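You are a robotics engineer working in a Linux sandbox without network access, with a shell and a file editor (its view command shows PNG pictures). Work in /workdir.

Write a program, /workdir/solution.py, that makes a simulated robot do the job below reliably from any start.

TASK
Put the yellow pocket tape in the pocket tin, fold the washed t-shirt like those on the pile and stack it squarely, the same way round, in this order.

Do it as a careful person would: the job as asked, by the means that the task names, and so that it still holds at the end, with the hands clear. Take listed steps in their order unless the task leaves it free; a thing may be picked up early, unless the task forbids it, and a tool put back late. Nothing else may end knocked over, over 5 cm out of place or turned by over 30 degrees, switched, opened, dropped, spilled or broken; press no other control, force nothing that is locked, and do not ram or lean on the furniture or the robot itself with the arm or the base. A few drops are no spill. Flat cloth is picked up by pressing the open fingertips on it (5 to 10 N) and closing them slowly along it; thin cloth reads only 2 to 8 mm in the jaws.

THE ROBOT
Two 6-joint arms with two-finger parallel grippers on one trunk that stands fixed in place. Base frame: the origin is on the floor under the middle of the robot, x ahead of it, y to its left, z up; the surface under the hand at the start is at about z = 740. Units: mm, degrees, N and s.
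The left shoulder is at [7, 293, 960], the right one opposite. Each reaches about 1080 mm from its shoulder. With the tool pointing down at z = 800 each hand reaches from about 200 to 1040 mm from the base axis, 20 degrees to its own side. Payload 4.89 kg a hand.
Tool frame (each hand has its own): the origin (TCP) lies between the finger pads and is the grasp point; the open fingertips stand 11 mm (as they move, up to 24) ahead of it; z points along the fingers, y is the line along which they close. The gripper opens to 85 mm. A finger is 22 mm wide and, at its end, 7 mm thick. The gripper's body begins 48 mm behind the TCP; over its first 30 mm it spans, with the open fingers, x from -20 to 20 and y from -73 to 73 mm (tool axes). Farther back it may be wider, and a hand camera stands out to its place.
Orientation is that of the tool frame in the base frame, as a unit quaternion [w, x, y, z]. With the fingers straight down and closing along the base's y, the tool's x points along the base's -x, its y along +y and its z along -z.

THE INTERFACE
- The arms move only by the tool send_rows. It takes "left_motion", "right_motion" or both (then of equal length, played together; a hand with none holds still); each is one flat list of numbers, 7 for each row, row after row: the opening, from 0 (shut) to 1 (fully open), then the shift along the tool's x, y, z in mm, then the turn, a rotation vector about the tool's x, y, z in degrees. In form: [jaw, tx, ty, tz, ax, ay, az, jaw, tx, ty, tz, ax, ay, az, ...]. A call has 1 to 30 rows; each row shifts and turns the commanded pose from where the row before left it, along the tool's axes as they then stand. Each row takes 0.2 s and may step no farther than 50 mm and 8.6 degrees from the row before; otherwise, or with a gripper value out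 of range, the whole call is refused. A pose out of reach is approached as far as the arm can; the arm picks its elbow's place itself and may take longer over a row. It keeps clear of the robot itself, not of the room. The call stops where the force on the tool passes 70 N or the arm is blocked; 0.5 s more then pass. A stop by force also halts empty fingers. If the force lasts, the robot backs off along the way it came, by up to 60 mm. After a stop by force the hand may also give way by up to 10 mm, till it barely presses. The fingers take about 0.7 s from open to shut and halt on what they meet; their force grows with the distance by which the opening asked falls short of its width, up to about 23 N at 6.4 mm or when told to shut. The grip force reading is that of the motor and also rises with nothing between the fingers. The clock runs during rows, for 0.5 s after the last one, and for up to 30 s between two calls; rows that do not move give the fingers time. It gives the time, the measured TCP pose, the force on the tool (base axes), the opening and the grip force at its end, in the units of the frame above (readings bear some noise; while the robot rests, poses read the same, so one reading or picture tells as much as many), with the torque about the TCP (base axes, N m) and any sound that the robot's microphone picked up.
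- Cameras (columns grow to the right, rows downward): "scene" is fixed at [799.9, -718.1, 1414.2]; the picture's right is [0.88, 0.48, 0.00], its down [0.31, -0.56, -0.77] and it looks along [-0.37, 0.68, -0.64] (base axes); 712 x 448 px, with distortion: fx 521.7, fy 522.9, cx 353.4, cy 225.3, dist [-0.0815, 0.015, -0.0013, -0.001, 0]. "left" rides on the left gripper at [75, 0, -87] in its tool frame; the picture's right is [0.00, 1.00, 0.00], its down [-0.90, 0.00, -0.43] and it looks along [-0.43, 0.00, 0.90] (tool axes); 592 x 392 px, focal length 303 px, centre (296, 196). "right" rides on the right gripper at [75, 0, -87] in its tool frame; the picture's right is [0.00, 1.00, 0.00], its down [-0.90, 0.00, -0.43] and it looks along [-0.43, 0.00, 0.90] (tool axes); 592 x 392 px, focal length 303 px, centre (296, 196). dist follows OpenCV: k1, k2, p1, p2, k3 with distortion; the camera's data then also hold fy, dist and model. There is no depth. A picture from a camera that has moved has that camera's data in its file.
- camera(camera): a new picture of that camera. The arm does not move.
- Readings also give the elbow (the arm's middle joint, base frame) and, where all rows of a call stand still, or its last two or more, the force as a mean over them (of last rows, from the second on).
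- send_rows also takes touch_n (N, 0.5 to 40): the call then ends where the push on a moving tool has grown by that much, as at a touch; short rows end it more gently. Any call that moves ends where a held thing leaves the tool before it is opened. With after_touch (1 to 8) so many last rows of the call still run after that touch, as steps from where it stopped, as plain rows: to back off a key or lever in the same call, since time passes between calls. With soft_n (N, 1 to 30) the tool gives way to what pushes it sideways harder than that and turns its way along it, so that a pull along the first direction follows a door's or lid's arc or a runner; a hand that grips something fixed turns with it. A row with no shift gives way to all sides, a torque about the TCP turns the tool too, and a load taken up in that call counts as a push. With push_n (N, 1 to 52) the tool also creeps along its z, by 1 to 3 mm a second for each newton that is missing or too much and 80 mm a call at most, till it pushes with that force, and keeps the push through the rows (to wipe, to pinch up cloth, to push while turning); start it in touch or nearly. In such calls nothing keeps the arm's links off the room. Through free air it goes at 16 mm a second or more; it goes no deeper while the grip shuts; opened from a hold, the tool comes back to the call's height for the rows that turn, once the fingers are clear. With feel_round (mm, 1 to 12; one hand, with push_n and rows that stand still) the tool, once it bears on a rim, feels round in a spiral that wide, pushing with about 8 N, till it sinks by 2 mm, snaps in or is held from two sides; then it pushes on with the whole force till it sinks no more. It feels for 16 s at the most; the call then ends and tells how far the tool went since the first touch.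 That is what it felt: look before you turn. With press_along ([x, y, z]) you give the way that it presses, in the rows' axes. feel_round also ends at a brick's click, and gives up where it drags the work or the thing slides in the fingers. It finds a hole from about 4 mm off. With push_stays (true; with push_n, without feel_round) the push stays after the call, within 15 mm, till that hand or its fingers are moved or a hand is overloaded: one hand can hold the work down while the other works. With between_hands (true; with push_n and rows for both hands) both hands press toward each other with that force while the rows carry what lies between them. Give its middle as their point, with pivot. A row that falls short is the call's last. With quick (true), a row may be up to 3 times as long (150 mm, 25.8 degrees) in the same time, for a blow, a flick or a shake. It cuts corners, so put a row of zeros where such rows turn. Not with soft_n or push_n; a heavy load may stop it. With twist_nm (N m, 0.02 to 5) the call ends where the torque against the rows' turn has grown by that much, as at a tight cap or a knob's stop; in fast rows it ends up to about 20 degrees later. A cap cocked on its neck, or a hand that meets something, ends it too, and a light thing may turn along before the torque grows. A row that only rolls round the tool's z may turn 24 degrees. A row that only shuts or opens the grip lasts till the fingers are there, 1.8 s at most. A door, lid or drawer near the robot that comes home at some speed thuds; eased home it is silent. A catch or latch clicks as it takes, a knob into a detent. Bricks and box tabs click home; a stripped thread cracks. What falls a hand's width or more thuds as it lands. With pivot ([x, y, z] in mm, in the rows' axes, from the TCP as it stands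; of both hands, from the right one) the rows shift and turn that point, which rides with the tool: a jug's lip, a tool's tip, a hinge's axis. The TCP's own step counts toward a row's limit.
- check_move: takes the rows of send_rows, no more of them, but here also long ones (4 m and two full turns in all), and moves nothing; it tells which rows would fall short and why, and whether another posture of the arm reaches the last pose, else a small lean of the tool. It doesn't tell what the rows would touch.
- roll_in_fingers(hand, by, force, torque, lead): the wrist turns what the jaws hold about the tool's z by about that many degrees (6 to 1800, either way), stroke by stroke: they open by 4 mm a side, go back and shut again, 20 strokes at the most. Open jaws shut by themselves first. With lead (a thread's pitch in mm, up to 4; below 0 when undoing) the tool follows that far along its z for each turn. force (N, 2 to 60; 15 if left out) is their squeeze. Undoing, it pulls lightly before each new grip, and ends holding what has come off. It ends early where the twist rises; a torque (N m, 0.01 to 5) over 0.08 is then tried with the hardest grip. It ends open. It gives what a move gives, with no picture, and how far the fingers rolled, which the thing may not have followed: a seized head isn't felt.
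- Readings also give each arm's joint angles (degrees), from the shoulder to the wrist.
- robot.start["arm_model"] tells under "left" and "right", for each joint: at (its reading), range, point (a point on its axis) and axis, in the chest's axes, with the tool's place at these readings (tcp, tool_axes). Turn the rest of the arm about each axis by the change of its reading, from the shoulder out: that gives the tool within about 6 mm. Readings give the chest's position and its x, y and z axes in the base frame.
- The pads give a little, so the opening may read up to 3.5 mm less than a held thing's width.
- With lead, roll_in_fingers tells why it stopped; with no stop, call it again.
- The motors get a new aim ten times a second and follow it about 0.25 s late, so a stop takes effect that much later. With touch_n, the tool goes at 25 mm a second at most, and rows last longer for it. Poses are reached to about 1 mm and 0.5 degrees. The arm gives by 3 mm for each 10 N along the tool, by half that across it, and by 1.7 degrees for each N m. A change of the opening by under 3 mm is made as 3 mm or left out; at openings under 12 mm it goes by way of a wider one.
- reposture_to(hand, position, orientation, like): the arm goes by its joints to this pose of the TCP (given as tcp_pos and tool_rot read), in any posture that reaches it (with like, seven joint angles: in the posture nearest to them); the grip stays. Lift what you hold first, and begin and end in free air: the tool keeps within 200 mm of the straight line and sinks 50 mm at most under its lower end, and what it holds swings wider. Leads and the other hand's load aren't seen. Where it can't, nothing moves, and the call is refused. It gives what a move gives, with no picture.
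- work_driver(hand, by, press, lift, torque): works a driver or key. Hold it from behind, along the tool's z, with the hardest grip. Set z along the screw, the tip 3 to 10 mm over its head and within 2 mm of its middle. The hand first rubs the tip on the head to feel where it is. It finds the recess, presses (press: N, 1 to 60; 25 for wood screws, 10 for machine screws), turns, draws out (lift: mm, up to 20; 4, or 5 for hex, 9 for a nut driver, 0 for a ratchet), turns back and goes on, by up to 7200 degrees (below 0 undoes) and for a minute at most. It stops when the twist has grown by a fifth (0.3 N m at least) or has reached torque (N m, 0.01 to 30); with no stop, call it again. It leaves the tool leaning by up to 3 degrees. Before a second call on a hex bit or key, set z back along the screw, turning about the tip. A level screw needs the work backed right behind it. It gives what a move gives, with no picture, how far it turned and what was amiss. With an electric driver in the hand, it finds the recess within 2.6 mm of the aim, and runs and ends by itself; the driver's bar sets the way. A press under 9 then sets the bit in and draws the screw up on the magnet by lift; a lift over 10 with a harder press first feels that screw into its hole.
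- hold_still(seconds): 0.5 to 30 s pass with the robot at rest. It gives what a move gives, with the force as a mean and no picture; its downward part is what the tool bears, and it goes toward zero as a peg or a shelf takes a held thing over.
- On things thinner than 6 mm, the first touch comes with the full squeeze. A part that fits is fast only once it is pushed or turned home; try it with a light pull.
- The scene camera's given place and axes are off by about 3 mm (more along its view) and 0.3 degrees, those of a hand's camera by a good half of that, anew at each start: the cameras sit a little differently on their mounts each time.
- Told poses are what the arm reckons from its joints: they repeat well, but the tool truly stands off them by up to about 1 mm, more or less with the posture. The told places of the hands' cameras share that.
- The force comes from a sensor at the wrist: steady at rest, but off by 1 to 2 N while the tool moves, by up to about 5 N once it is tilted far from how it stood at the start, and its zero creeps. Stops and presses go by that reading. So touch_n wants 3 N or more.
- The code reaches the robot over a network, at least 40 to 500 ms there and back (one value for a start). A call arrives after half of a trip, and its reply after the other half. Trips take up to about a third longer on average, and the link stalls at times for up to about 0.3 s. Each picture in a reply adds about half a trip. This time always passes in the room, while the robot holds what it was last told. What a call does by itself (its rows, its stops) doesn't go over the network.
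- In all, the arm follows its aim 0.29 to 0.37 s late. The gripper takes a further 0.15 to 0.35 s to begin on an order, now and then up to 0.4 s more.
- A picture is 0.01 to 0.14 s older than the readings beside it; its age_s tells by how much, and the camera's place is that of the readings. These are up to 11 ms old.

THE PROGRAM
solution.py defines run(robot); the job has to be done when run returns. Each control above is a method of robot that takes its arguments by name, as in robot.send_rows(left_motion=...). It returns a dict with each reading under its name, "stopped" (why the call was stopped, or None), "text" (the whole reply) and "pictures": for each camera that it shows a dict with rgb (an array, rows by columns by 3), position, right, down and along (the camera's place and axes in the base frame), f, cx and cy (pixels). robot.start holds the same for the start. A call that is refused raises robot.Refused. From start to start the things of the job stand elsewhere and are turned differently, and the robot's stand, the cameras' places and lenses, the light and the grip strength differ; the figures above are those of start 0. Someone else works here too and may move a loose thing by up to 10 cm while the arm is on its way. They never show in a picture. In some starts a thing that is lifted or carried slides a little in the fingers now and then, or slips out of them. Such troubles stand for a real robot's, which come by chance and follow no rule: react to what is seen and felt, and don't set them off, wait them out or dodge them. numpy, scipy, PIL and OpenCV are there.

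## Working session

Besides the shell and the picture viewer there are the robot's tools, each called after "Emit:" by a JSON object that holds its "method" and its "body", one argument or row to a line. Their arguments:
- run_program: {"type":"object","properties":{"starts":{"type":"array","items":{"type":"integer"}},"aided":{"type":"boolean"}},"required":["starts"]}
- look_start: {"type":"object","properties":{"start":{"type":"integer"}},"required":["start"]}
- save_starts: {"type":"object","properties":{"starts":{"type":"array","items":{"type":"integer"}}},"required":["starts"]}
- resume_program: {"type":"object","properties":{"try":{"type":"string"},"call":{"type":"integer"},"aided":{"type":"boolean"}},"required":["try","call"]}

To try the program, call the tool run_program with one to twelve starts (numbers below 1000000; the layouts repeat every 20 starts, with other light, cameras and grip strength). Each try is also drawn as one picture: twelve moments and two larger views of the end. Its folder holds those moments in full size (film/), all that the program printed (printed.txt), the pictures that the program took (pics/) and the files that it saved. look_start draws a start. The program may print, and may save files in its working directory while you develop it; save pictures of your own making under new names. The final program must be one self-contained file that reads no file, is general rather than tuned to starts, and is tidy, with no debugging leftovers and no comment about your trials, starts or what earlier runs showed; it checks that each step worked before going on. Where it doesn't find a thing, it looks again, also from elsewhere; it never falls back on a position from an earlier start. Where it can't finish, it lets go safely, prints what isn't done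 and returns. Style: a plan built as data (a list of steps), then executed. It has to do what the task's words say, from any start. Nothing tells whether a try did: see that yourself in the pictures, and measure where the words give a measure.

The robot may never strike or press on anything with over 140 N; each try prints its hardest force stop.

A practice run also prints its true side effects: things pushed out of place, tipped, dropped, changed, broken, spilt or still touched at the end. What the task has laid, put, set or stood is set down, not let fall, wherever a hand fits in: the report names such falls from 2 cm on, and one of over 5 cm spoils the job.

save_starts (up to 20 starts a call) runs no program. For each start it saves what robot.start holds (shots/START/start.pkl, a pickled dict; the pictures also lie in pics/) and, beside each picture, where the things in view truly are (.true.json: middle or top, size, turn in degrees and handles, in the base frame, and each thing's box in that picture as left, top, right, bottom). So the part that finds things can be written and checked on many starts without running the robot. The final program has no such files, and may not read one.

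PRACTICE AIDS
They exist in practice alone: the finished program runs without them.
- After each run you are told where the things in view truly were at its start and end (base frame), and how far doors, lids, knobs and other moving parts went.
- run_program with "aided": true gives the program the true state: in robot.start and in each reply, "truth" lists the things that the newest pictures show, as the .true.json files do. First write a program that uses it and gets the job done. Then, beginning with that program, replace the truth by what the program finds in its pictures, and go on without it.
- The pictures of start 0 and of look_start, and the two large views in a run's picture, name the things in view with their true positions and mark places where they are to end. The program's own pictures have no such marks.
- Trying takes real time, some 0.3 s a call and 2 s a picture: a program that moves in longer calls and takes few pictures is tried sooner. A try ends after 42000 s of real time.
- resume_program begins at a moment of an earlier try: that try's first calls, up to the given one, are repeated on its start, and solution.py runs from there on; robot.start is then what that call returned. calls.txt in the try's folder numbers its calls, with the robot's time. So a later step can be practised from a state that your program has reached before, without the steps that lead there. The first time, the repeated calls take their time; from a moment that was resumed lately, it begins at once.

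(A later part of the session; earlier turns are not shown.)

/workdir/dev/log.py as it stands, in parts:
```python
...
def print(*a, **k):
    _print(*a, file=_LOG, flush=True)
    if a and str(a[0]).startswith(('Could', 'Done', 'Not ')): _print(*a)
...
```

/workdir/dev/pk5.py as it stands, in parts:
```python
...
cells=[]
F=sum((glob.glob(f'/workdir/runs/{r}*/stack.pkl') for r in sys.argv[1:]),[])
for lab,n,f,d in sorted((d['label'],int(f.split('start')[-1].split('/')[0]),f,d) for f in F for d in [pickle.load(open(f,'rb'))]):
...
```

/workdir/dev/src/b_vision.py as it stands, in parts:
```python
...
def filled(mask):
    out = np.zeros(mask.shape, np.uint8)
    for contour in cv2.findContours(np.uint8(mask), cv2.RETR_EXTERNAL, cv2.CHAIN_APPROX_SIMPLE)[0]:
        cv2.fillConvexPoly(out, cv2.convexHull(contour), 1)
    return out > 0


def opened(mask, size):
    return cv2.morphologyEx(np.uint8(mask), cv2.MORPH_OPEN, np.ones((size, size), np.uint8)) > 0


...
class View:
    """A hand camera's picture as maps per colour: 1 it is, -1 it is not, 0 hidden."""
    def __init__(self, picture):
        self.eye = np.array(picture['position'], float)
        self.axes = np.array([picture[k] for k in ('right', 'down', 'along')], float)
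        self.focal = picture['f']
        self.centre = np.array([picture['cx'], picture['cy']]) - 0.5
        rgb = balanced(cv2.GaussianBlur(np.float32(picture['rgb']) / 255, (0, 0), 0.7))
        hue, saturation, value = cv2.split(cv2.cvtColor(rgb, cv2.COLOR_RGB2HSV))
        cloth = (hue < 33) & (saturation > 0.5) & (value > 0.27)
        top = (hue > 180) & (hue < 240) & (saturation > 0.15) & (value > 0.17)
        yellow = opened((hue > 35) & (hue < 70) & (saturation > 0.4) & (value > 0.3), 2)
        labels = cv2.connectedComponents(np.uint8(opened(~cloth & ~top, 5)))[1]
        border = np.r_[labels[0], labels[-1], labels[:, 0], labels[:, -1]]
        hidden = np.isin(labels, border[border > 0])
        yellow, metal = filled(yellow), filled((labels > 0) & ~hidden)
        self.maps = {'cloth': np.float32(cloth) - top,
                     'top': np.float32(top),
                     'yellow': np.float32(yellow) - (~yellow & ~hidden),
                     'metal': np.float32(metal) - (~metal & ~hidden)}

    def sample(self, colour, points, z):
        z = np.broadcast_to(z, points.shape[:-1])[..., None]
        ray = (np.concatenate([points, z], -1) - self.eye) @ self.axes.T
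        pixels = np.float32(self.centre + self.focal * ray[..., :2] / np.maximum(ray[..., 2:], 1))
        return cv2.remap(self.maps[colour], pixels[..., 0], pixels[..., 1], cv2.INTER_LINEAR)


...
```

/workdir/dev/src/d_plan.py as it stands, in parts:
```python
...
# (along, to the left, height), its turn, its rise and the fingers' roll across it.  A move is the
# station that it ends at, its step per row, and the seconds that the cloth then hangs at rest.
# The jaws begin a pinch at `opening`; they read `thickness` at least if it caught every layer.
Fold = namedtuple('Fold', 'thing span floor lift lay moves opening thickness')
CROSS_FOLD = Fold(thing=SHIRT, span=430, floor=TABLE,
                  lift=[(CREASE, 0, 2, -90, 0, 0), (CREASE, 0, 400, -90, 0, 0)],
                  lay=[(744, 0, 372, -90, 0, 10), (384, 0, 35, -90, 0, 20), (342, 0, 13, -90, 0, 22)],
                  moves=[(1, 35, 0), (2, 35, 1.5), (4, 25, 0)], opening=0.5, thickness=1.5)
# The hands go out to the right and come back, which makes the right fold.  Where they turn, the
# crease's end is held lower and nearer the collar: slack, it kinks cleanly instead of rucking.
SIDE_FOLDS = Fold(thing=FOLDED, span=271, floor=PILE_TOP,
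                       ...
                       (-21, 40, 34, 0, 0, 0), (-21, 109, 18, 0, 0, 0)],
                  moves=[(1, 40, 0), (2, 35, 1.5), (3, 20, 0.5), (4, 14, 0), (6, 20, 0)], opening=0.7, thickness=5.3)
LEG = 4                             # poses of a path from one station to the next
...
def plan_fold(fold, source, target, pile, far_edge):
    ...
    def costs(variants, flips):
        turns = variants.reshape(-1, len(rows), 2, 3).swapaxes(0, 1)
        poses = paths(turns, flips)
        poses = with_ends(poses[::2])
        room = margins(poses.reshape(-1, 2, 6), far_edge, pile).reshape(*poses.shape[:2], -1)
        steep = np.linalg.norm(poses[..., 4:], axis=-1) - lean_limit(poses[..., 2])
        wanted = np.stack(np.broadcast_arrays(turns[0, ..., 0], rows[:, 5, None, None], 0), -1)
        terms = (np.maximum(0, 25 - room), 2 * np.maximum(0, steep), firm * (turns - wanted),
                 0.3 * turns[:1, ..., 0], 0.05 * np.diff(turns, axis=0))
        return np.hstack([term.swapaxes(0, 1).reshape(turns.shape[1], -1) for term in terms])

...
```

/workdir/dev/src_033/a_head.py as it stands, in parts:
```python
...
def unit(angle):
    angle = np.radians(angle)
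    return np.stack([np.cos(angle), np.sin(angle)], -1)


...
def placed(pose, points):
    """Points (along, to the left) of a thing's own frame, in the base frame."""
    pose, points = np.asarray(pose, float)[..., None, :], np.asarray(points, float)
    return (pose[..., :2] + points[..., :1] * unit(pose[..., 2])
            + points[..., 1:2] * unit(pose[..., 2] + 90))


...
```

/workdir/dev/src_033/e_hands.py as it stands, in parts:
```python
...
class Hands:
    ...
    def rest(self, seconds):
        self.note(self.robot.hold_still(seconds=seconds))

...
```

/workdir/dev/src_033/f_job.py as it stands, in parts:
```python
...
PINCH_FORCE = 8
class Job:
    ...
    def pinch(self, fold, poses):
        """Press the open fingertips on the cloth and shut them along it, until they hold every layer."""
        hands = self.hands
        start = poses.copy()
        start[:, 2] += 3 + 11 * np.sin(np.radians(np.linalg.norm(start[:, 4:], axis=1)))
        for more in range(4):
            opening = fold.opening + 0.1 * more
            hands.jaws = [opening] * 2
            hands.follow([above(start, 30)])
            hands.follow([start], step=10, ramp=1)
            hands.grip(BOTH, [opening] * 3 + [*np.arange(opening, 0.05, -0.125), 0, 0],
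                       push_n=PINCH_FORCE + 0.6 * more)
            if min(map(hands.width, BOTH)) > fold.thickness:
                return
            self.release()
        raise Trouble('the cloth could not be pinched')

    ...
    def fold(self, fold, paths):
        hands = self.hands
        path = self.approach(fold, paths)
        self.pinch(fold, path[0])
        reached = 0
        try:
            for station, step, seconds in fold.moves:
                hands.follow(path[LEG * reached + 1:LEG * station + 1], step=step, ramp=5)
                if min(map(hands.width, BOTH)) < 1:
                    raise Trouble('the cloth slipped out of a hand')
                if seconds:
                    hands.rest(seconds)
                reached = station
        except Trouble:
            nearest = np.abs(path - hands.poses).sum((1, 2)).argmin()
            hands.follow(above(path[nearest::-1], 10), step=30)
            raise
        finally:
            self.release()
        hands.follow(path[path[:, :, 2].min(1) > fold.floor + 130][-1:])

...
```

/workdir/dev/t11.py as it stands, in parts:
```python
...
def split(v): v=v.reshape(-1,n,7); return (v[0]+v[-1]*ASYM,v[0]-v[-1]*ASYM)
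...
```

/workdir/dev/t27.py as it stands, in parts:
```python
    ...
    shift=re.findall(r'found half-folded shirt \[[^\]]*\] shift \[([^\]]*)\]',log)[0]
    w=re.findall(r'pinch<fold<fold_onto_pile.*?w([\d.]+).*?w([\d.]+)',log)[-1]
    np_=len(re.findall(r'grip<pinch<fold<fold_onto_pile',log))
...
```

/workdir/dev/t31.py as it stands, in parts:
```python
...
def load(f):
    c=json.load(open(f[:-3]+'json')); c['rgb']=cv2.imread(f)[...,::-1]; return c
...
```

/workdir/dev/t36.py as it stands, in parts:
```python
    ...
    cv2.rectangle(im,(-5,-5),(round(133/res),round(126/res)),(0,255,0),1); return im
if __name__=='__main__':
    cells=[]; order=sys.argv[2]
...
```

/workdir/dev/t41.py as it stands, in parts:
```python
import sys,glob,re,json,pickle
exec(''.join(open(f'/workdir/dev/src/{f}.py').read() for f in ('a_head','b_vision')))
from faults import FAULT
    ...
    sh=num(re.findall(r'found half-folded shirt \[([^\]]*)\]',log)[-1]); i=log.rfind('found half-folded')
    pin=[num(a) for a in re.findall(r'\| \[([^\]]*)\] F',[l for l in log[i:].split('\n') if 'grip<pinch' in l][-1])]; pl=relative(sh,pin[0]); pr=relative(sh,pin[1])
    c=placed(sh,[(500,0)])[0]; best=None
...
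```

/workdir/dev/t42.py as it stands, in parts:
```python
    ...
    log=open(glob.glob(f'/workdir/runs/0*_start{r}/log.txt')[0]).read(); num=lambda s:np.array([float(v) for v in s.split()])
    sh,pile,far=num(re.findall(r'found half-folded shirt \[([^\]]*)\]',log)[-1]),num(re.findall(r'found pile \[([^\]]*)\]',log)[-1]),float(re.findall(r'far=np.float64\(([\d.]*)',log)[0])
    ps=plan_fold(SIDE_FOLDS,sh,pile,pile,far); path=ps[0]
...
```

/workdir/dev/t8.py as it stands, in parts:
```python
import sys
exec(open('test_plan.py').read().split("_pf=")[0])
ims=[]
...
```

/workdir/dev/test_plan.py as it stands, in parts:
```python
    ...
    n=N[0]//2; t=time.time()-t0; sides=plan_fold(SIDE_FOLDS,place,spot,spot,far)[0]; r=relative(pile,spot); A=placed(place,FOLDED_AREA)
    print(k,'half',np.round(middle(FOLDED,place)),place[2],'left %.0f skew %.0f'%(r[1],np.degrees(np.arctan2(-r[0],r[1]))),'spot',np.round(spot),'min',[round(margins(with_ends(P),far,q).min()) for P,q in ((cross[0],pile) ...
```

View /workdir/dev/b.png

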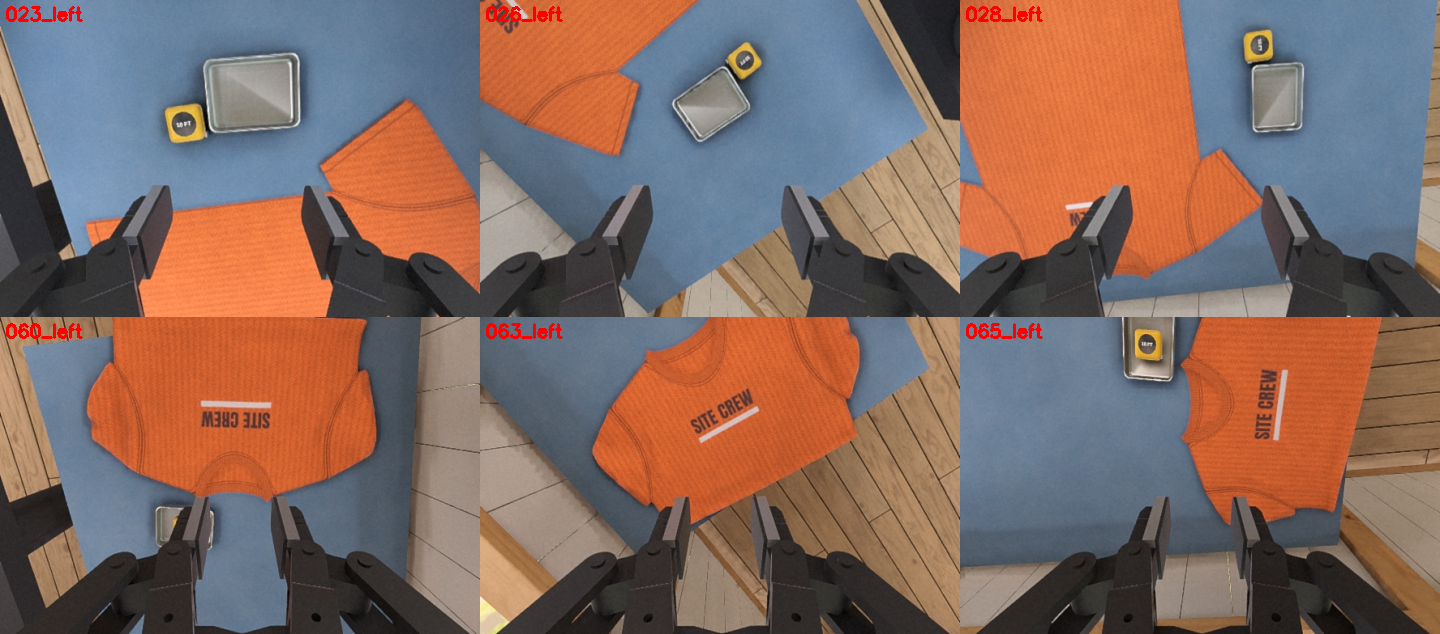

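```bash
cd /workdir/dev; export OMP_NUM_THREADS=1
cat > t45.py <<'E'
"""final packet edges (pile frame) from stack.pkl"""
import sys,glob,re,json,pickle
exec(''.join(open(f'/workdir/dev/src/{f}.py').read() for f in ('a_head','b_vision')))
num=lambda s:np.array([float(v) for v in s.split()])
np.set_printoptions(linewidth=200,suppress=True,precision=0)
def edges(top,pose,z=808):
    v=View(top); out=[]
    for p0,d,span in (((0,100),(0,1),(-150,-40,60,120)),((0,-100),(0,-1),(-150,-40,60,120))):
        out.append([100+(v.sample('cloth',placed(pose,np.array(p0)+np.arange(90)[:,None,None]*np.array(d)+np.array([(s+k,0) for k in (-6,0,6)])),z)>0).mean(1).sum() for s in span])
    return np.array(out)
if __name__=='__main__':
  rows=[]
  for f in sorted(sum((glob.glob(f'/workdir/runs/{r}*/stack.pkl') for r in sys.argv[1:]),[])):
    d=pickle.load(open(f,'rb')); log=open(f[:-9]+'log.txt').read(); i=log.rfind('found half-folded')
    W=[[float(w) for w in re.findall(r' w([\d.]+)',l)] for l in log[i:].split('\n') if 'grip<pinch' in l]
    Wc=[[float(w) for w in re.findall(r' w([\d.]+)',l)] for l in log[:i].split('\n') if 'grip<pinch' in l]
    e=edges(d['top'],d['pose']); rows.append((len(W),e))
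    if len(W)>1 or len(Wc)>1 or len(sys.argv)==2: print(f.split('/')[3],d['label'],'cross',Wc,'side',W,'left',e[0],'right',e[1])
  E=np.array([e for k,e in rows if k==1]); print(len(rows),len(E),'single: mean',E.mean(0).tolist().__repr__()[:0],E.mean(0)[0],E.mean(0)[1],'sd',E.std(0)[0],E.std(0)[1],'max',E.max(0)[0],E.max(0)[1])
E
python t45.py 025 026 031 032 033; python t45.py 035 036
```

```text
033_start7109 C cross [[3.1, 4.1]] side [[7.5, 4.4], [7.1, 8.5]] left [154. 154. 155. 156.] right [141. 137. 146. 145.]
033_start7130 I cross [[3.2, 3.2]] side [[4.3, 6.8], [6.8, 7.2]] left [152. 152. 157. 159.] right [141. 142. 147. 140.]
033_start7137 I cross [[3.6, 3.2]] side [[3.6, 7.6], [6.8, 8.7]] left [148. 155. 161. 161.] right [137. 150. 146. 137.]
60 57 single: mean  [135. 137. 139. 139.] [142. 144. 144. 142.] sd [4. 4. 3. 4.] [8. 6. 5. 5.] max [145. 146. 147. 147.] [164. 158. 156. 155.]
035_start7208 L11 cross [[4.6, 4.2]] side [[8.0, 4.6], [7.6, 6.8]] left [164. 160. 158. 159.] right [152. 138. 136. 133.]
036_start7249 W cross [[3.6, 3.6]] side [[7.6, 5.2], [7.2, 8.0]] left [154. 155. 158. 155.] right [167. 156. 151. 145.]
24 22 single: mean  [132. 134. 137. 137.] [151. 146. 143. 141.] sd [1. 2. 2. 3.] [6. 4. 4. 5.] max [136. 138. 144. 146.] [163. 153. 150. 150.]
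```

```bash
cd /workdir/dev; export OMP_NUM_THREADS=1; cp -r src src_036
python - <<'E'
def rep(f,a,b):
    s=open(f).read(); assert s.count(a)==1,a; open(f,'w').write(s.replace(a,b))
P='src/d_plan.py'
rep(P,"""# station that it ends at, its step per row, and the seconds that the cloth then hangs at rest.
# The jaws begin a pinch at `opening`; they read `thickness` at least if it caught every layer.
Fold = namedtuple('Fold', 'thing span floor lift lay moves opening thickness')""",
"""# station that it ends at, its step per row, and the seconds that the cloth then hangs at rest.
# `pitches` sets the left fingers' lean along the line at some stations; elsewhere it is free.
# The jaws begin a pinch at `opening`; they read `thickness` at least if it caught every layer.
Fold = namedtuple('Fold', 'thing span floor lift lay moves pitches opening thickness')""")
rep(P,"moves=[(1, 35, 0), (2, 35, 1.5), (4, 25, 0)], opening=0.5","moves=[(1, 35, 0), (2, 35, 1.5), (4, 25, 0)], pitches={}, opening=0.5")
rep(P,"""# The hands go out to the right and come back, which makes the right fold.  Where they turn, the
# crease's end is held lower and nearer the collar: slack, it kinks cleanly instead of rucking.""",
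"""# The hands go out to the right and come back, which makes the right fold.  The left one holds the
# crease's end low and points it away from the collar, so that it kinks instead of rolling over.""")
rep(P,"moves=[(1, 40, 0), (2, 35, 1.5), (3, 20, 0.5), (4, 14, 0), (6, 20, 0)], opening=0.7, thickness=5.3)",
"""moves=[(1, 40, 0), (2, 35, 1.5), (3, 25, 0), (6, 20, 0)],
                  pitches={2: -12, 3: -10, 4: -14, 5: -12}, opening=0.7, thickness=5.3)""")
rep(P,"""        terms = (np.maximum(0, 25 - room), 2 * np.maximum(0, steep), firm * (turns - wanted),
                 0.3 * turns[:1, ..., 0], 0.05 * np.diff(turns, axis=0))""",
"""        terms = [np.maximum(0, 25 - room), 2 * np.maximum(0, steep), firm * (turns - wanted),
                 0.3 * turns[:1, ..., 0], 0.05 * np.diff(turns, axis=0)]
        terms += [2 * (turns[None, station, :, LEFT, 0] - pitch) for station, pitch in fold.pitches.items()]""")
J='src/f_job.py'
rep(J,'''        """Press the open fingertips on the cloth and shut them along it, until they hold every layer."""''',
'''        """Press the fingertips on the cloth and shut them until they hold every layer; tells the misses."""''')
rep(J,"for more in range(4):\n            opening = fold.opening + 0.1 * more","for misses in range(4):\n            opening = fold.opening + 0.1 * misses")
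rep(J,"push_n=PINCH_FORCE + 0.6 * more)","push_n=PINCH_FORCE + 0.6 * misses)")
rep(J,"> fold.thickness:\n                return\n","> fold.thickness:\n                return misses\n")
rep(J,"        self.pinch(fold, path[0])\n","""        misses = self.pinch(fold, path[0])
        path = path[:len(path) - min(misses, 2)]        # a miss gathers cloth, which unfolds ahead of the hands
""")
V='src/b_vision.py'
rep(V,"""        yellow, metal = filled(yellow), filled((labels > 0) & ~hidden)
""","""        yellow = filled(yellow)
        apart = cv2.dilate(np.uint8(yellow), np.ones((9, 9), np.uint8)) == 0
        metal = filled(opened((labels > 0) & ~hidden & apart, 5))
""")
s=open('test_plan.py').read()
s=s.replace("'n',n,'t %.0f'%t","'lean',[(int(q[4:]@unit(spot[2])),int(q[4:]@unit(spot[2]+90))) for q in sides[8:21:4,0]],'flip %.0f'%(sides[8,0,3]-spot[2]),'n',n,'t %.0f'%t")
open('test_plan.py','w').write(s)
E
(python test_plan.py 0 1 2 3 4 5 6 7 8 9 > o0.txt 2>&1 &); python test_plan.py 10 11 12 13 14 15 16 17 18 19 > o1.txt 2>&1; sleep 30; cat o0.txt o1.txt
```

```text
0 half [ 766. -255.] 16.0 left 400 skew 20 spot [ 394. -480.   -3.] min [25, 15] clear 3 -9 lean [(-12, -34), (-9, -56), (-13, -38), (-12, -8)] flip -180 n 2 t 13
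1 half [570. -69.] -88.0 left 260 skew 8 spot [ 495. -478.  -16.] min [25, 20] clear 34 55 lean [(-11, -46), (-7, -58), (-13, -45), (-11, -3)] flip -0 n 2 t 10
2 half [572. -69.] -88.0 left 360 skew 20 spot [ 424. -442.    1.] min [25, 25] clear 33 32 lean [(-11, -31), (-9, -49), (-13, -32), (-11, -4)] flip 0 n 2 t 12
3 half [730. -22.] -8.0 left 300 skew -0 spot [ 505. -465.  -11.] min [25, 21] clear 25 24 lean [(-11, -43), (-7, -57), (-13, -43), (-11, -11)] flip -0 n 2 t 13
4 half [ 842. -178.] 8.0 left 420 skew 12 spot [ 444. -438.    1.] min [25, 18] clear 9 9 lean [(-11, -31), (-9, -49), (-13, -33), (-11, -6)] flip -180 n 3 t 25
5 half [582. -53.] -88.0 left 280 skew 8 spot [ 519. -466.  -16.] min [25, 21] clear 31 56 lean [(-11, -48), (-7, -57), (-13, -45), (-11, -3)] flip 0 n 2 t 12
6 half [ 572. -117.] -88.0 left 360 skew 16 spot [ 509. -457.   -4.] min [25, 18] clear 5 -1 lean [(-11, -40), (-7, -58), (-13, -43), (-11, -2)] flip 0 n 3 t 12
7 half [610. -37.] -72.0 left 260 skew -4 spot [ 417. -429.    5.] min [25, 24] clear 20 25 lean [(-11, -29), (-10, -46), (-13, -30), (-11, -8)] flip -0 n 1 t 7
8 half [785. 219.] -104.0 left 580 skew -0 spot [ 584. -226.    0.] min [21, 15] clear -7 99 lean [(-11, -17), (-9, -17), (-13, -6), (-11, 0)] flip -0 n 20 t 43
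10 half [622. -21.] -80.0 left 400 skew -0 spot [ 617. -417.  -11.] min [25, 19] clear 22 26 lean [(-11, -50), (-6, -58), (-13, -48), (-11, -5)] flip 0 n 6 t 22
11 half [612. -21.] -88.0 left 380 skew 12 spot [ 499. -397.   11.] min [21, 23] clear 8 5 lean [(-11, -30), (-9, -49), (-13, -32), (-11, -4)] flip 1 n 1 t 8
12 half [ 804. -146.] 8.0 left 380 skew 8 spot [ 408. -429.    3.] min [25, 24] clear 29 22 lean [(-11, -30), (-9, -44), (-13, -29), (-11, -5)] flip -182 n 1 t 11
13 half [586. -69.] -88.0 left 160 skew 12 spot [ 485. -446.   -3.] min [25, 20] clear 23 39 lean [(-11, -36), (-9, -55), (-13, -38), (-11, -1)] flip 0 n 1 t 8
14 half [593. -53.] -104.0 left 360 skew -0 spot [ 491. -428.    4.] min [25, 24] clear 11 12 lean [(-11, -33), (-9, -54), (-13, -36), (-11, -3)] flip 0 n 1 t 7
15 half [598.  11.] -80.0 left 240 skew 0 spot [ 469. -410.    6.] min [25, 24] clear 82 63 lean [(-11, -29), (-9, -46), (-13, -30), (-11, -3)] flip 0 n 2 t 16
16 half [598. -37.] -88.0 left 280 skew -0 spot [ 562. -420.   -6.] min [25, 24] clear 49 38 lean [(-11, -40), (-9, -55), (-13, -40), (-11, 0)] flip -0 n 2 t 11
17 half [ 574. -101.] -88.0 left 420 skew 24 spot [ 561. -473.  -13.] min [25, 10] clear 3 14 lean [(-11, -52), (-1, -61), (-11, -52), (-11, -10)] flip -0 n 3 t 13
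18 half [ 550. -101.] -88.0 left 340 skew 16 spot [ 507. -437.    1.] min [25, 23] clear -0 -4 lean [(-11, -36), (-9, -56), (-13, -38), (-11, -2)] flip 0 n 2 t 8
19 half [ 804. -191.] 16.0 left 460 skew 4 spot [ 411. -409.   21.] min [25, 23] clear 10 11 lean [(-11, -28), (-10, -49), (-13, -30), (-12, -10)] flip -180 n 3 t 18
```

```bash
cd /workdir/dev; export OMP_NUM_THREADS=1; cat > t46.py <<'E'
"""tin fits in all logged close looks, old against new colour maps"""
import glob,re,json,sys,numpy as np
from PIL import Image
M=[]
for src in ('src_036','src'):
    g={}; exec(''.join(open(f'/workdir/dev/{src}/{f}.py').read() for f in ('a_head','b_vision')),g); M.append(g)
num=lambda s:np.array([float(v) for v in s.split()])
np.set_printoptions(linewidth=200,suppress=True,precision=1)
def pic(j):
    J=json.load(open(j)); J['rgb']=np.array(Image.open(j[:-4]+'png').convert('RGB')); return J
for k in ('023','026','028'):
    J=pic(f'/workdir/runs/036_start7285/pics/{k}_left.json'); print(k,[g['locate']([g['View'](J)],g['TIN'],np.array([520,226,-8.])) for g in M])
D=[];miss=[0,0]
for d in sorted(glob.glob('/workdir/runs/02[256]_*')+glob.glob('/workdir/runs/03[15]_*')):
    log=open(d+'/log.txt').read(); tin=num(re.findall(r'found tin \[([^\]]*)\]',log)[-1])
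    for j in sorted(glob.glob(d+'/pics/0[0-4]*_left.json'))[3:]:
        e=np.array(json.load(open(j))['position'])
        if np.linalg.norm(e[:2]-tin[:2])<25 and 1100<e[2]<1140:
            J=pic(j); r=[g['locate']([g['View'](J)],g['TIN'],tin) for g in M]
            for i in (0,1): miss[i]+=r[i] is None
            if r[0] is not None and r[1] is not None: D.append(np.r_[r[1][:2]-r[0][:2],(r[1][2]-r[0][2]+90)%180-90])
            else: print(j[14:],r)
print(len(D),miss,np.abs(D).max(0))
E
python t46.py
```

```text
023 [None, array([539.3, 228.7,  -3.6])]
026 [None, array([540. , 224. ,  -3.3])]
028 [None, array([538.5, 226.7,  -3.2])]Traceback (most recent call last):
  File "/workdir/dev/t46.py", line 15, in <module>
    log=open(d+'/log.txt').read(); tin=num(re.findall(r'found tin \[([^\]]*)\]',log)[-1])
                                           ~~~~~~~~~~~~~~~~~~~~~~~~~~~~~~~~~~~~~~~~~^^^^
IndexError: list index out of range
```

```bash
cd /workdir/dev; ls; cat build.sh; cat o0.txt | tail -30; wc -l src/*; cat t46.py
```

```text
a.png
b.png
bound.pkl
bound2.pkl
bound3.pkl
build.sh
e1.py
e2.py
e3.py
e4.py
e5.py
e6.py
e7.py
faults.py
feat.npy
feat2.npy
fit0.pkl
fit1.pkl
gen.py
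gen2.py
geo.py
kin.py
layouts.py
lib.py
log.py
m_left.png
m_right.png
m_scene.png
meas.py
mk.sh
mkvar.py
mock.py
mock6.py
mockfull.py
mont.py
o0.txt
o1.txt
opt.py
optC.py
ortho.py
p0.pkl
p1.pkl
pk.py
pk2.py
pk3.py
pk4.py
pk5.py
plan.py
q0.pkl
q1.pkl
queue.txt
r1.py
show.py
src
src_018
src_020
src_033
src_036
src_J
st013.py
t.py
t10.py
t11.py
t12.py
t13.py
t14.py
t15.py
t16.py
t17.py
t18.py
t19.py
t2.py
t20.py
t21.py
t22.py
t23.py
t24.py
t25.py
t26.py
t27.py
t28.py
t29.py
t3.py
t30.py
t31.py
t32.py
t33.py
t34.py
t35.py
t36.py
t37.py
t38.py
t39.py
t4.py
t40.py
t41.py
t42.py
t43.py
t44.py
t45.py
t46.py
t5.py
t6.py
t7.py
t8.py
t9.py
test_plan.py
test_planC.py
test_vis.py
tv.py
var.py
var0.py
views.py
x1.py
x10.py
x11.py
x12.py
x13.py
x14.py
x2.py
x3.py
x4.py
x5.py
x6.py
x7.py
x8.py
x9.py
#!/bin/bash
cd /workdir/dev; cat src/[a-z]_*.py "$@" > /workdir/solution.py
0 half [ 766. -255.] 16.0 left 400 skew 20 spot [ 394. -480.   -3.] min [25, 15] clear 3 -9 lean [(-12, -34), (-9, -56), (-13, -38), (-12, -8)] flip -180 n 2 t 13
1 half [570. -69.] -88.0 left 260 skew 8 spot [ 495. -478.  -16.] min [25, 20] clear 34 55 lean [(-11, -46), (-7, -58), (-13, -45), (-11, -3)] flip -0 n 2 t 10
2 half [572. -69.] -88.0 left 360 skew 20 spot [ 424. -442.    1.] min [25, 25] clear 33 32 lean [(-11, -31), (-9, -49), (-13, -32), (-11, -4)] flip 0 n 2 t 12
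3 half [730. -22.] -8.0 left 300 skew -0 spot [ 505. -465.  -11.] min [25, 21] clear 25 24 lean [(-11, -43), (-7, -57), (-13, -43), (-11, -11)] flip -0 n 2 t 13
4 half [ 842. -178.] 8.0 left 420 skew 12 spot [ 444. -438.    1.] min [25, 18] clear 9 9 lean [(-11, -31), (-9, -49), (-13, -33), (-11, -6)] flip -180 n 3 t 25
5 half [582. -53.] -88.0 left 280 skew 8 spot [ 519. -466.  -16.] min [25, 21] clear 31 56 lean [(-11, -48), (-7, -57), (-13, -45), (-11, -3)] flip 0 n 2 t 12
6 half [ 572. -117.] -88.0 left 360 skew 16 spot [ 509. -457.   -4.] min [25, 18] clear 5 -1 lean [(-11, -40), (-7, -58), (-13, -43), (-11, -2)] flip 0 n 3 t 12
7 half [610. -37.] -72.0 left 260 skew -4 spot [ 417. -429.    5.] min [25, 24] clear 20 25 lean [(-11, -29), (-10, -46), (-13, -30), (-11, -8)] flip -0 n 1 t 7
8 half [785. 219.] -104.0 left 580 skew -0 spot [ 584. -226.    0.] min [21, 15] clear -7 99 lean [(-11, -17), (-9, -17), (-13, -6), (-11, 0)] flip -0 n 20 t 43
9 half [574. -85.] -88.0 left 220 skew 20 spot [ 509. -448.   -8.] min [25, 21] clear 17 20 lean [(-11, -40), (-9, -56), (-13, -40), (-11, 0)] flip 0 n 3 t 11
   96 src/a_head.py
  174 src/b_vision.py
  123 src/c_arm.py
  191 src/d_plan.py
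  148 src/e_hands.py
  236 src/f_job.py
  968 total
"""tin fits in all logged close looks, old against new colour maps"""
import glob,re,json,sys,numpy as np
from PIL import Image
M=[]
for src in ('src_036','src'):
    g={}; exec(''.join(open(f'/workdir/dev/{src}/{f}.py').read() for f in ('a_head','b_vision')),g); M.append(g)
num=lambda s:np.array([float(v) for v in s.split()])
np.set_printoptions(linewidth=200,suppress=True,precision=1)
def pic(j):
    J=json.load(open(j)); J['rgb']=np.array(Image.open(j[:-4]+'png').convert('RGB')); return J
for k in ('023','026','028'):
    J=pic(f'/workdir/runs/036_start7285/pics/{k}_left.json'); print(k,[g['locate']([g['View'](J)],g['TIN'],np.array([520,226,-8.])) for g in M])
D=[];miss=[0,0]
for d in sorted(glob.glob('/workdir/runs/02[256]_*')+glob.glob('/workdir/runs/03[15]_*')):
    log=open(d+'/log.txt').read(); tin=num(re.findall(r'found tin \[([^\]]*)\]',log)[-1])
    for j in sorted(glob.glob(d+'/pics/0[0-4]*_left.json'))[3:]:
        e=np.array(json.load(open(j))['position'])
        if np.linalg.norm(e[:2]-tin[:2])<25 and 1100<e[2]<1140:
            J=pic(j); r=[g['locate']([g['View'](J)],g['TIN'],tin) for g in M]
            for i in (0,1): miss[i]+=r[i] is None
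            if r[0] is not None and r[1] is not None: D.append(np.r_[r[1][:2]-r[0][:2],(r[1][2]-r[0][2]+90)%180-90])
            else: print(j[14:],r)
print(len(D),miss,np.abs(D).max(0))
```

```bash
cd /workdir/dev; cat src/a_head.py src/b_vision.py
```

```text
"""Put the pocket tape in the tin, then fold the t-shirt and stack it on the pile.

The shirt lies face up, so every fold goes under: both hands pinch the fold line,
lift until the cloth hangs and lay it down again.  The first hold folds it across,
on the table; the second makes both side folds, straight onto the pile.  That takes
both hands, so a pile beyond the left hand's reach is slid nearer and later back.

Units are mm and degrees in the base frame.  A thing's pose is (x, y, heading); a
hand's pose is (x, y, z of the shut fingertips, yaw, lean toward x, lean toward y).
"""
import functools
import itertools
from collections import namedtuple

import cv2
import numpy as np
from scipy.optimize import least_squares
from scipy.spatial import ConvexHull
from scipy.spatial.transform import Rotation

BOTH = LEFT, RIGHT = 0, 1
NAMES = ('left', 'right')
TABLE = 740.0                       # height of the work top
CRUISE = TABLE + 150                # fingertips clear everything on it
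STROKE = 85.0                       # of the jaws
TIP = 24.0                          # shut fingertips ahead of the TCP
UP = np.array([0.0, 0.0, 1.0])


class Trouble(Exception):
    """A step did not work out."""


# ---------------------------------------------------------------- plane geometry

def unit(angle):
    angle = np.radians(angle)
    return np.stack([np.cos(angle), np.sin(angle)], -1)


def wrap(angle, period=360):
    return (angle + period / 2) % period - period / 2


def placed(pose, points):
    """Points (along, to the left) of a thing's own frame, in the base frame."""
    pose, points = np.asarray(pose, float)[..., None, :], np.asarray(points, float)
    return (pose[..., :2] + points[..., :1] * unit(pose[..., 2])
            + points[..., 1:2] * unit(pose[..., 2] + 90))


def shifted(pose, along, left):
    return np.r_[placed(pose, [(along, left)])[0], pose[2]]


def above(poses, height):
    return poses + height * np.eye(6)[2]


def relative(pose, point):
    offset = np.asarray(point)[:2] - pose[:2]
    return np.array([offset @ unit(pose[2]), offset @ unit(pose[2] + 90)])


def mirrored(half):
    """A clockwise outline from its left half."""
    return np.array(half + [(s, -t) for s, t in half[::-1] if t], float)


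def rectangle(back, front, right, left):
    return np.array([(back, left), (front, left), (front, right), (back, right)], float)


def separation(first, second):
    """Room between clockwise convex polygons; negative where they overlap."""
    rooms = []
    for own, other in ((first, second), (second, first)):
        edges = np.roll(own, -1, -2) - own
        normals = edges[..., ::-1] * [-1, 1] / np.linalg.norm(edges, axis=-1, keepdims=True)
        depth = other @ normals.swapaxes(-1, -2) - (own * normals).sum(-1)[..., None, :]
        rooms.append(depth.min(-2).max(-1))
    return np.maximum(*rooms)


def between(keys, at):
    """Rows of keys, interpolated at fractional row numbers."""
    keys = np.asarray(keys, float)
    index = np.minimum(np.asarray(at).astype(int), len(keys) - 2)
    part = (at - index).reshape((-1,) + (1,) * (keys.ndim - 1))
    return keys[index] * (1 - part) + keys[index + 1] * part


def finer(keys, parts):
    return between(keys, np.linspace(0, len(keys) - 1, parts * (len(keys) - 1) + 1))


# ---------------------------------------------------------------- seeing

Thing = namedtuple('Thing', 'name colour outline height headings slack')
Edges = namedtuple('Edges', 'near far left')
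AHEAD = range(-45, 46, 3)
TAPE = Thing('tape', 'yellow', rectangle(-26, 26, -26, 26), 22, range(-40, 50, 10), 5)
TIN = Thing('tin', 'metal', rectangle(-65, 65, -50, 50), 28, range(-90, 90, 6), 5)
SHIRT = Thing('shirt', 'cloth', mirrored([(0, 249), (412, 249), (395, 296), (530, 381), (645, 215),
                                          (670, 143), (700, 78), (681, 0)]), 2, AHEAD, 6)
BODY_HALF = 249                     # from the shirt's middle to its side seam
CREASE = 327                        # from its hem to the cross fold
FOLDED = Thing('half-folded shirt', 'cloth', mirrored([(CREASE - 2, 249), (408, 249), (408, 290), (585, 302),
                                                       (636, 225), (666, 143), (697, 78), (680, 0)]), 6, AHEAD, 14)
LAYER = 20                          # thickness of a folded shirt
PILE = Thing('pile', 'cloth', mirrored([(-180, 137), (144, 141), (160, 84), (177, 71), (163, 0)]),
             3 * LAYER - 8, AHEAD, 12)
STACK = Thing('stack', 'cloth', mirrored([(-182, 143), (147, 143), (165, 88), (182, 74), (167, 0)]),
              3 * LAYER + 8, AHEAD, 22)
PILE_TOP = TABLE + 3 * LAYER
PILE_HALF = np.array([186.0, 143.0])

TOP_COLOUR = np.array([0.4, 0.5, 0.58])
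CELL = 5.0                          # the map of the work top
MAP_ORIGIN = np.array([100.0, -1350.0])
MAP = MAP_ORIGIN + CELL * np.stack(np.mgrid[:240, :440], -1)


def middle(thing, pose):
    return placed(pose, [(thing.outline.min(0) + thing.outline.max(0)) / 2])[0]


def filled(mask):
    out = np.zeros(mask.shape, np.uint8)
    for contour in cv2.findContours(np.uint8(mask), cv2.RETR_EXTERNAL, cv2.CHAIN_APPROX_SIMPLE)[0]:
        cv2.fillConvexPoly(out, cv2.convexHull(contour), 1)
    return out > 0


def opened(mask, size):
    return cv2.morphologyEx(np.uint8(mask), cv2.MORPH_OPEN, np.ones((size, size), np.uint8)) > 0


def balanced(rgb):
    """A picture without its colour cast and exposure, going by the blue of the work top."""
    red, green, blue = cv2.split(rgb)
    top = (blue > 1.04 * red) & (green > 1.02 * red) & (blue > 0.25)
    return rgb * np.float32(TOP_COLOUR / np.median(rgb[top], 0)) if top.mean() > 0.02 else rgb


class View:
    """A hand camera's picture as maps per colour: 1 it is, -1 it is not, 0 hidden."""

    def __init__(self, picture):
        self.eye = np.array(picture['position'], float)
        self.axes = np.array([picture[k] for k in ('right', 'down', 'along')], float)
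        self.focal = picture['f']
        self.centre = np.array([picture['cx'], picture['cy']]) - 0.5
        rgb = balanced(cv2.GaussianBlur(np.float32(picture['rgb']) / 255, (0, 0), 0.7))
        hue, saturation, value = cv2.split(cv2.cvtColor(rgb, cv2.COLOR_RGB2HSV))
        cloth = (hue < 33) & (saturation > 0.5) & (value > 0.27)
        top = (hue > 180) & (hue < 240) & (saturation > 0.15) & (value > 0.17)
        yellow = opened((hue > 35) & (hue < 70) & (saturation > 0.4) & (value > 0.3), 2)
        labels = cv2.connectedComponents(np.uint8(opened(~cloth & ~top, 5)))[1]
        border = np.r_[labels[0], labels[-1], labels[:, 0], labels[:, -1]]
        hidden = np.isin(labels, border[border > 0])
        yellow = filled(yellow)
        apart = cv2.dilate(np.uint8(yellow), np.ones((9, 9), np.uint8)) == 0
        metal = filled(opened((labels > 0) & ~hidden & apart, 5))
        self.maps = {'cloth': np.float32(cloth) - top,
                     'top': np.float32(top),
                     'yellow': np.float32(yellow) - (~yellow & ~hidden),
                     'metal': np.float32(metal) - (~metal & ~hidden)}

    def sample(self, colour, points, z):
        z = np.broadcast_to(z, points.shape[:-1])[..., None]
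        ray = (np.concatenate([points, z], -1) - self.eye) @ self.axes.T
        pixels = np.float32(self.centre + self.focal * ray[..., :2] / np.maximum(ray[..., 2:], 1))
        return cv2.remap(self.maps[colour], pixels[..., 0], pixels[..., 1], cv2.INTER_LINEAR)


def mosaic(views, colour, z):
    layers = np.array([view.sample(colour, MAP, z) for view in views])
    return np.float32(layers.sum(0) / np.maximum(np.abs(layers).sum(0), 1))


def rim_points(outline):
    """Points spaced along an outline, clear of its corners and of sleeves, and their outward normals."""
    spacing = min(22, np.ptp(outline[:, 1]) / 14)
    points, normals = [], []
    for start, end in zip(outline, np.roll(outline, -1, 0)):
        length = np.linalg.norm(end - start)
        way = (end - start) / length
        for along in np.linspace(8, length - 8, max(2, int(length / spacing))):
            if abs(start[1] + along * way[1]) <= BODY_HALF:
                points.append(start + along * way)
                normals.append((-way[1], way[0]))
    return np.array(points), np.array(normals)


def edge_offsets(views, thing, pose, reach):
    """How far outside each rim point the pictures show the edge: nan hidden, inf missing."""
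    points, normals = rim_points(thing.outline)
    points, normals = placed(pose, points), placed((0, 0, pose[2]), normals)
    steps = np.arange(-reach - 8, reach + 8.5)
    lines = points[:, None] + steps[:, None] * normals[:, None]
    total, weight, missing = np.zeros((3, len(points)))
    for view in views:
        facing = ((view.eye[:2] - points) * normals).sum(1) > 0
        z = TABLE + np.where(facing, min(8, thing.height / 4), thing.height)
        values = view.sample(thing.colour, lines, z[:, None])
        inner = values.cumsum(1)
        near_best = inner > inner.max(1, keepdims=True) - 0.5
        edge = (near_best * (steps + 0.5)).sum(1) / near_best.sum(1)
        depth = edge[:, None] - steps
        inside, outside = ((values * band).sum(1) / np.maximum(band.sum(1), 1)
                           for band in (np.abs(depth - 6) < 3, np.abs(depth + 6) < 3))
        clear = (inside > 0.5) & (outside < -0.5)
        trust = clear * np.where(facing & (thing.height > 15), 0.1, 1)
        total, weight = total + trust * edge, weight + trust
        missing += np.abs(values.mean(1)) > 0.85
    return np.where(weight > 0, total / np.maximum(weight, 1e-9), np.where(missing, np.inf, np.nan))


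def refine(views, thing, pose):
    """Fit the outline to the edges near it; None if they don't bear it out."""
    points, normals = rim_points(thing.outline)
    size = np.abs(points).max()
    turn = (points[:, 0] * normals[:, 1] - points[:, 1] * normals[:, 0]) / size
    effect = np.c_[normals, turn]
    for reach in (14, 10, 6, 6):
        offsets = edge_offsets(views, thing, pose, thing.slack + reach)
        seen = np.isfinite(offsets)
        if seen.mean() < 0.35 or np.linalg.svd(effect[seen], compute_uv=False)[-1] < 0.5:
            return None
        change = least_squares(lambda c: effect[seen] @ c - offsets[seen], np.zeros(3),
                               loss='soft_l1', f_scale=thing.slack / 2).x
        pose = shifted(pose, *change[:2]) + [0, 0, np.degrees(change[2] / size)]
    return pose if (np.abs(offsets[~np.isnan(offsets)]) < thing.slack).mean() > 0.75 else None


def has_moved(views, thing, pose):
    """Whether many of the edges that these views should show are far from their place."""
    offsets = edge_offsets(views, thing, pose, 40)
    return (np.abs(offsets) > 25).sum() > max(3, (np.abs(offsets) <= 25).sum() / 2)


def locate(views, thing, near=None):
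    """Search the map for the thing's outline, near a pose if one is given; None if it doesn't show."""
    plan = mosaic(views, thing.colour, TABLE + thing.height * 0.7)
    half = int(np.linalg.norm(thing.outline, axis=1).max() / CELL) + 6
    band = np.ones((7, 7), np.uint8)
    best = (-np.inf, None)
    for heading in np.add(thing.headings, 0 if near is None else near[2]):
        shape = np.zeros((2 * half + 1,) * 2, np.uint8)
        corners = half + placed((0, 0, heading), thing.outline)[:, ::-1] / CELL
        cv2.fillPoly(shape, [np.int32(np.round(corners))], 1)
        stamp = 2 * np.float32(shape) - cv2.erode(shape, band) - cv2.dilate(shape, band)
        score = cv2.filter2D(plan, -1, stamp, borderType=cv2.BORDER_CONSTANT) / np.abs(stamp).sum()
        if near is not None:
            score -= np.linalg.norm(MAP + middle(thing, (0, 0, heading)) - middle(thing, near), axis=-1) > 200
        if score.max() > best[0]:
            best = score.max(), np.r_[MAP[np.unravel_index(score.argmax(), score.shape)], heading]
    return refine(views, thing, best[1])


def table_edges(views):
    """How far the work top shows toward the robot, away from it and to the left."""
    shown = opened(mosaic(views, 'top', TABLE) > 0.5, 5) | (mosaic(views, 'cloth', TABLE) > 0.9)
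    labels = cv2.connectedComponents(np.uint8(opened(shown, 5)))[1]
    table = labels == np.bincount(labels[labels > 0], minlength=1).argmax()
    x, y = MAP[table.sum(1) * CELL > 250, 0, 0], MAP[0, table.sum(0) * CELL > 250, 1]
    return Edges(x.min(), x.max(), y.max()) if len(x) and len(y) else None
```

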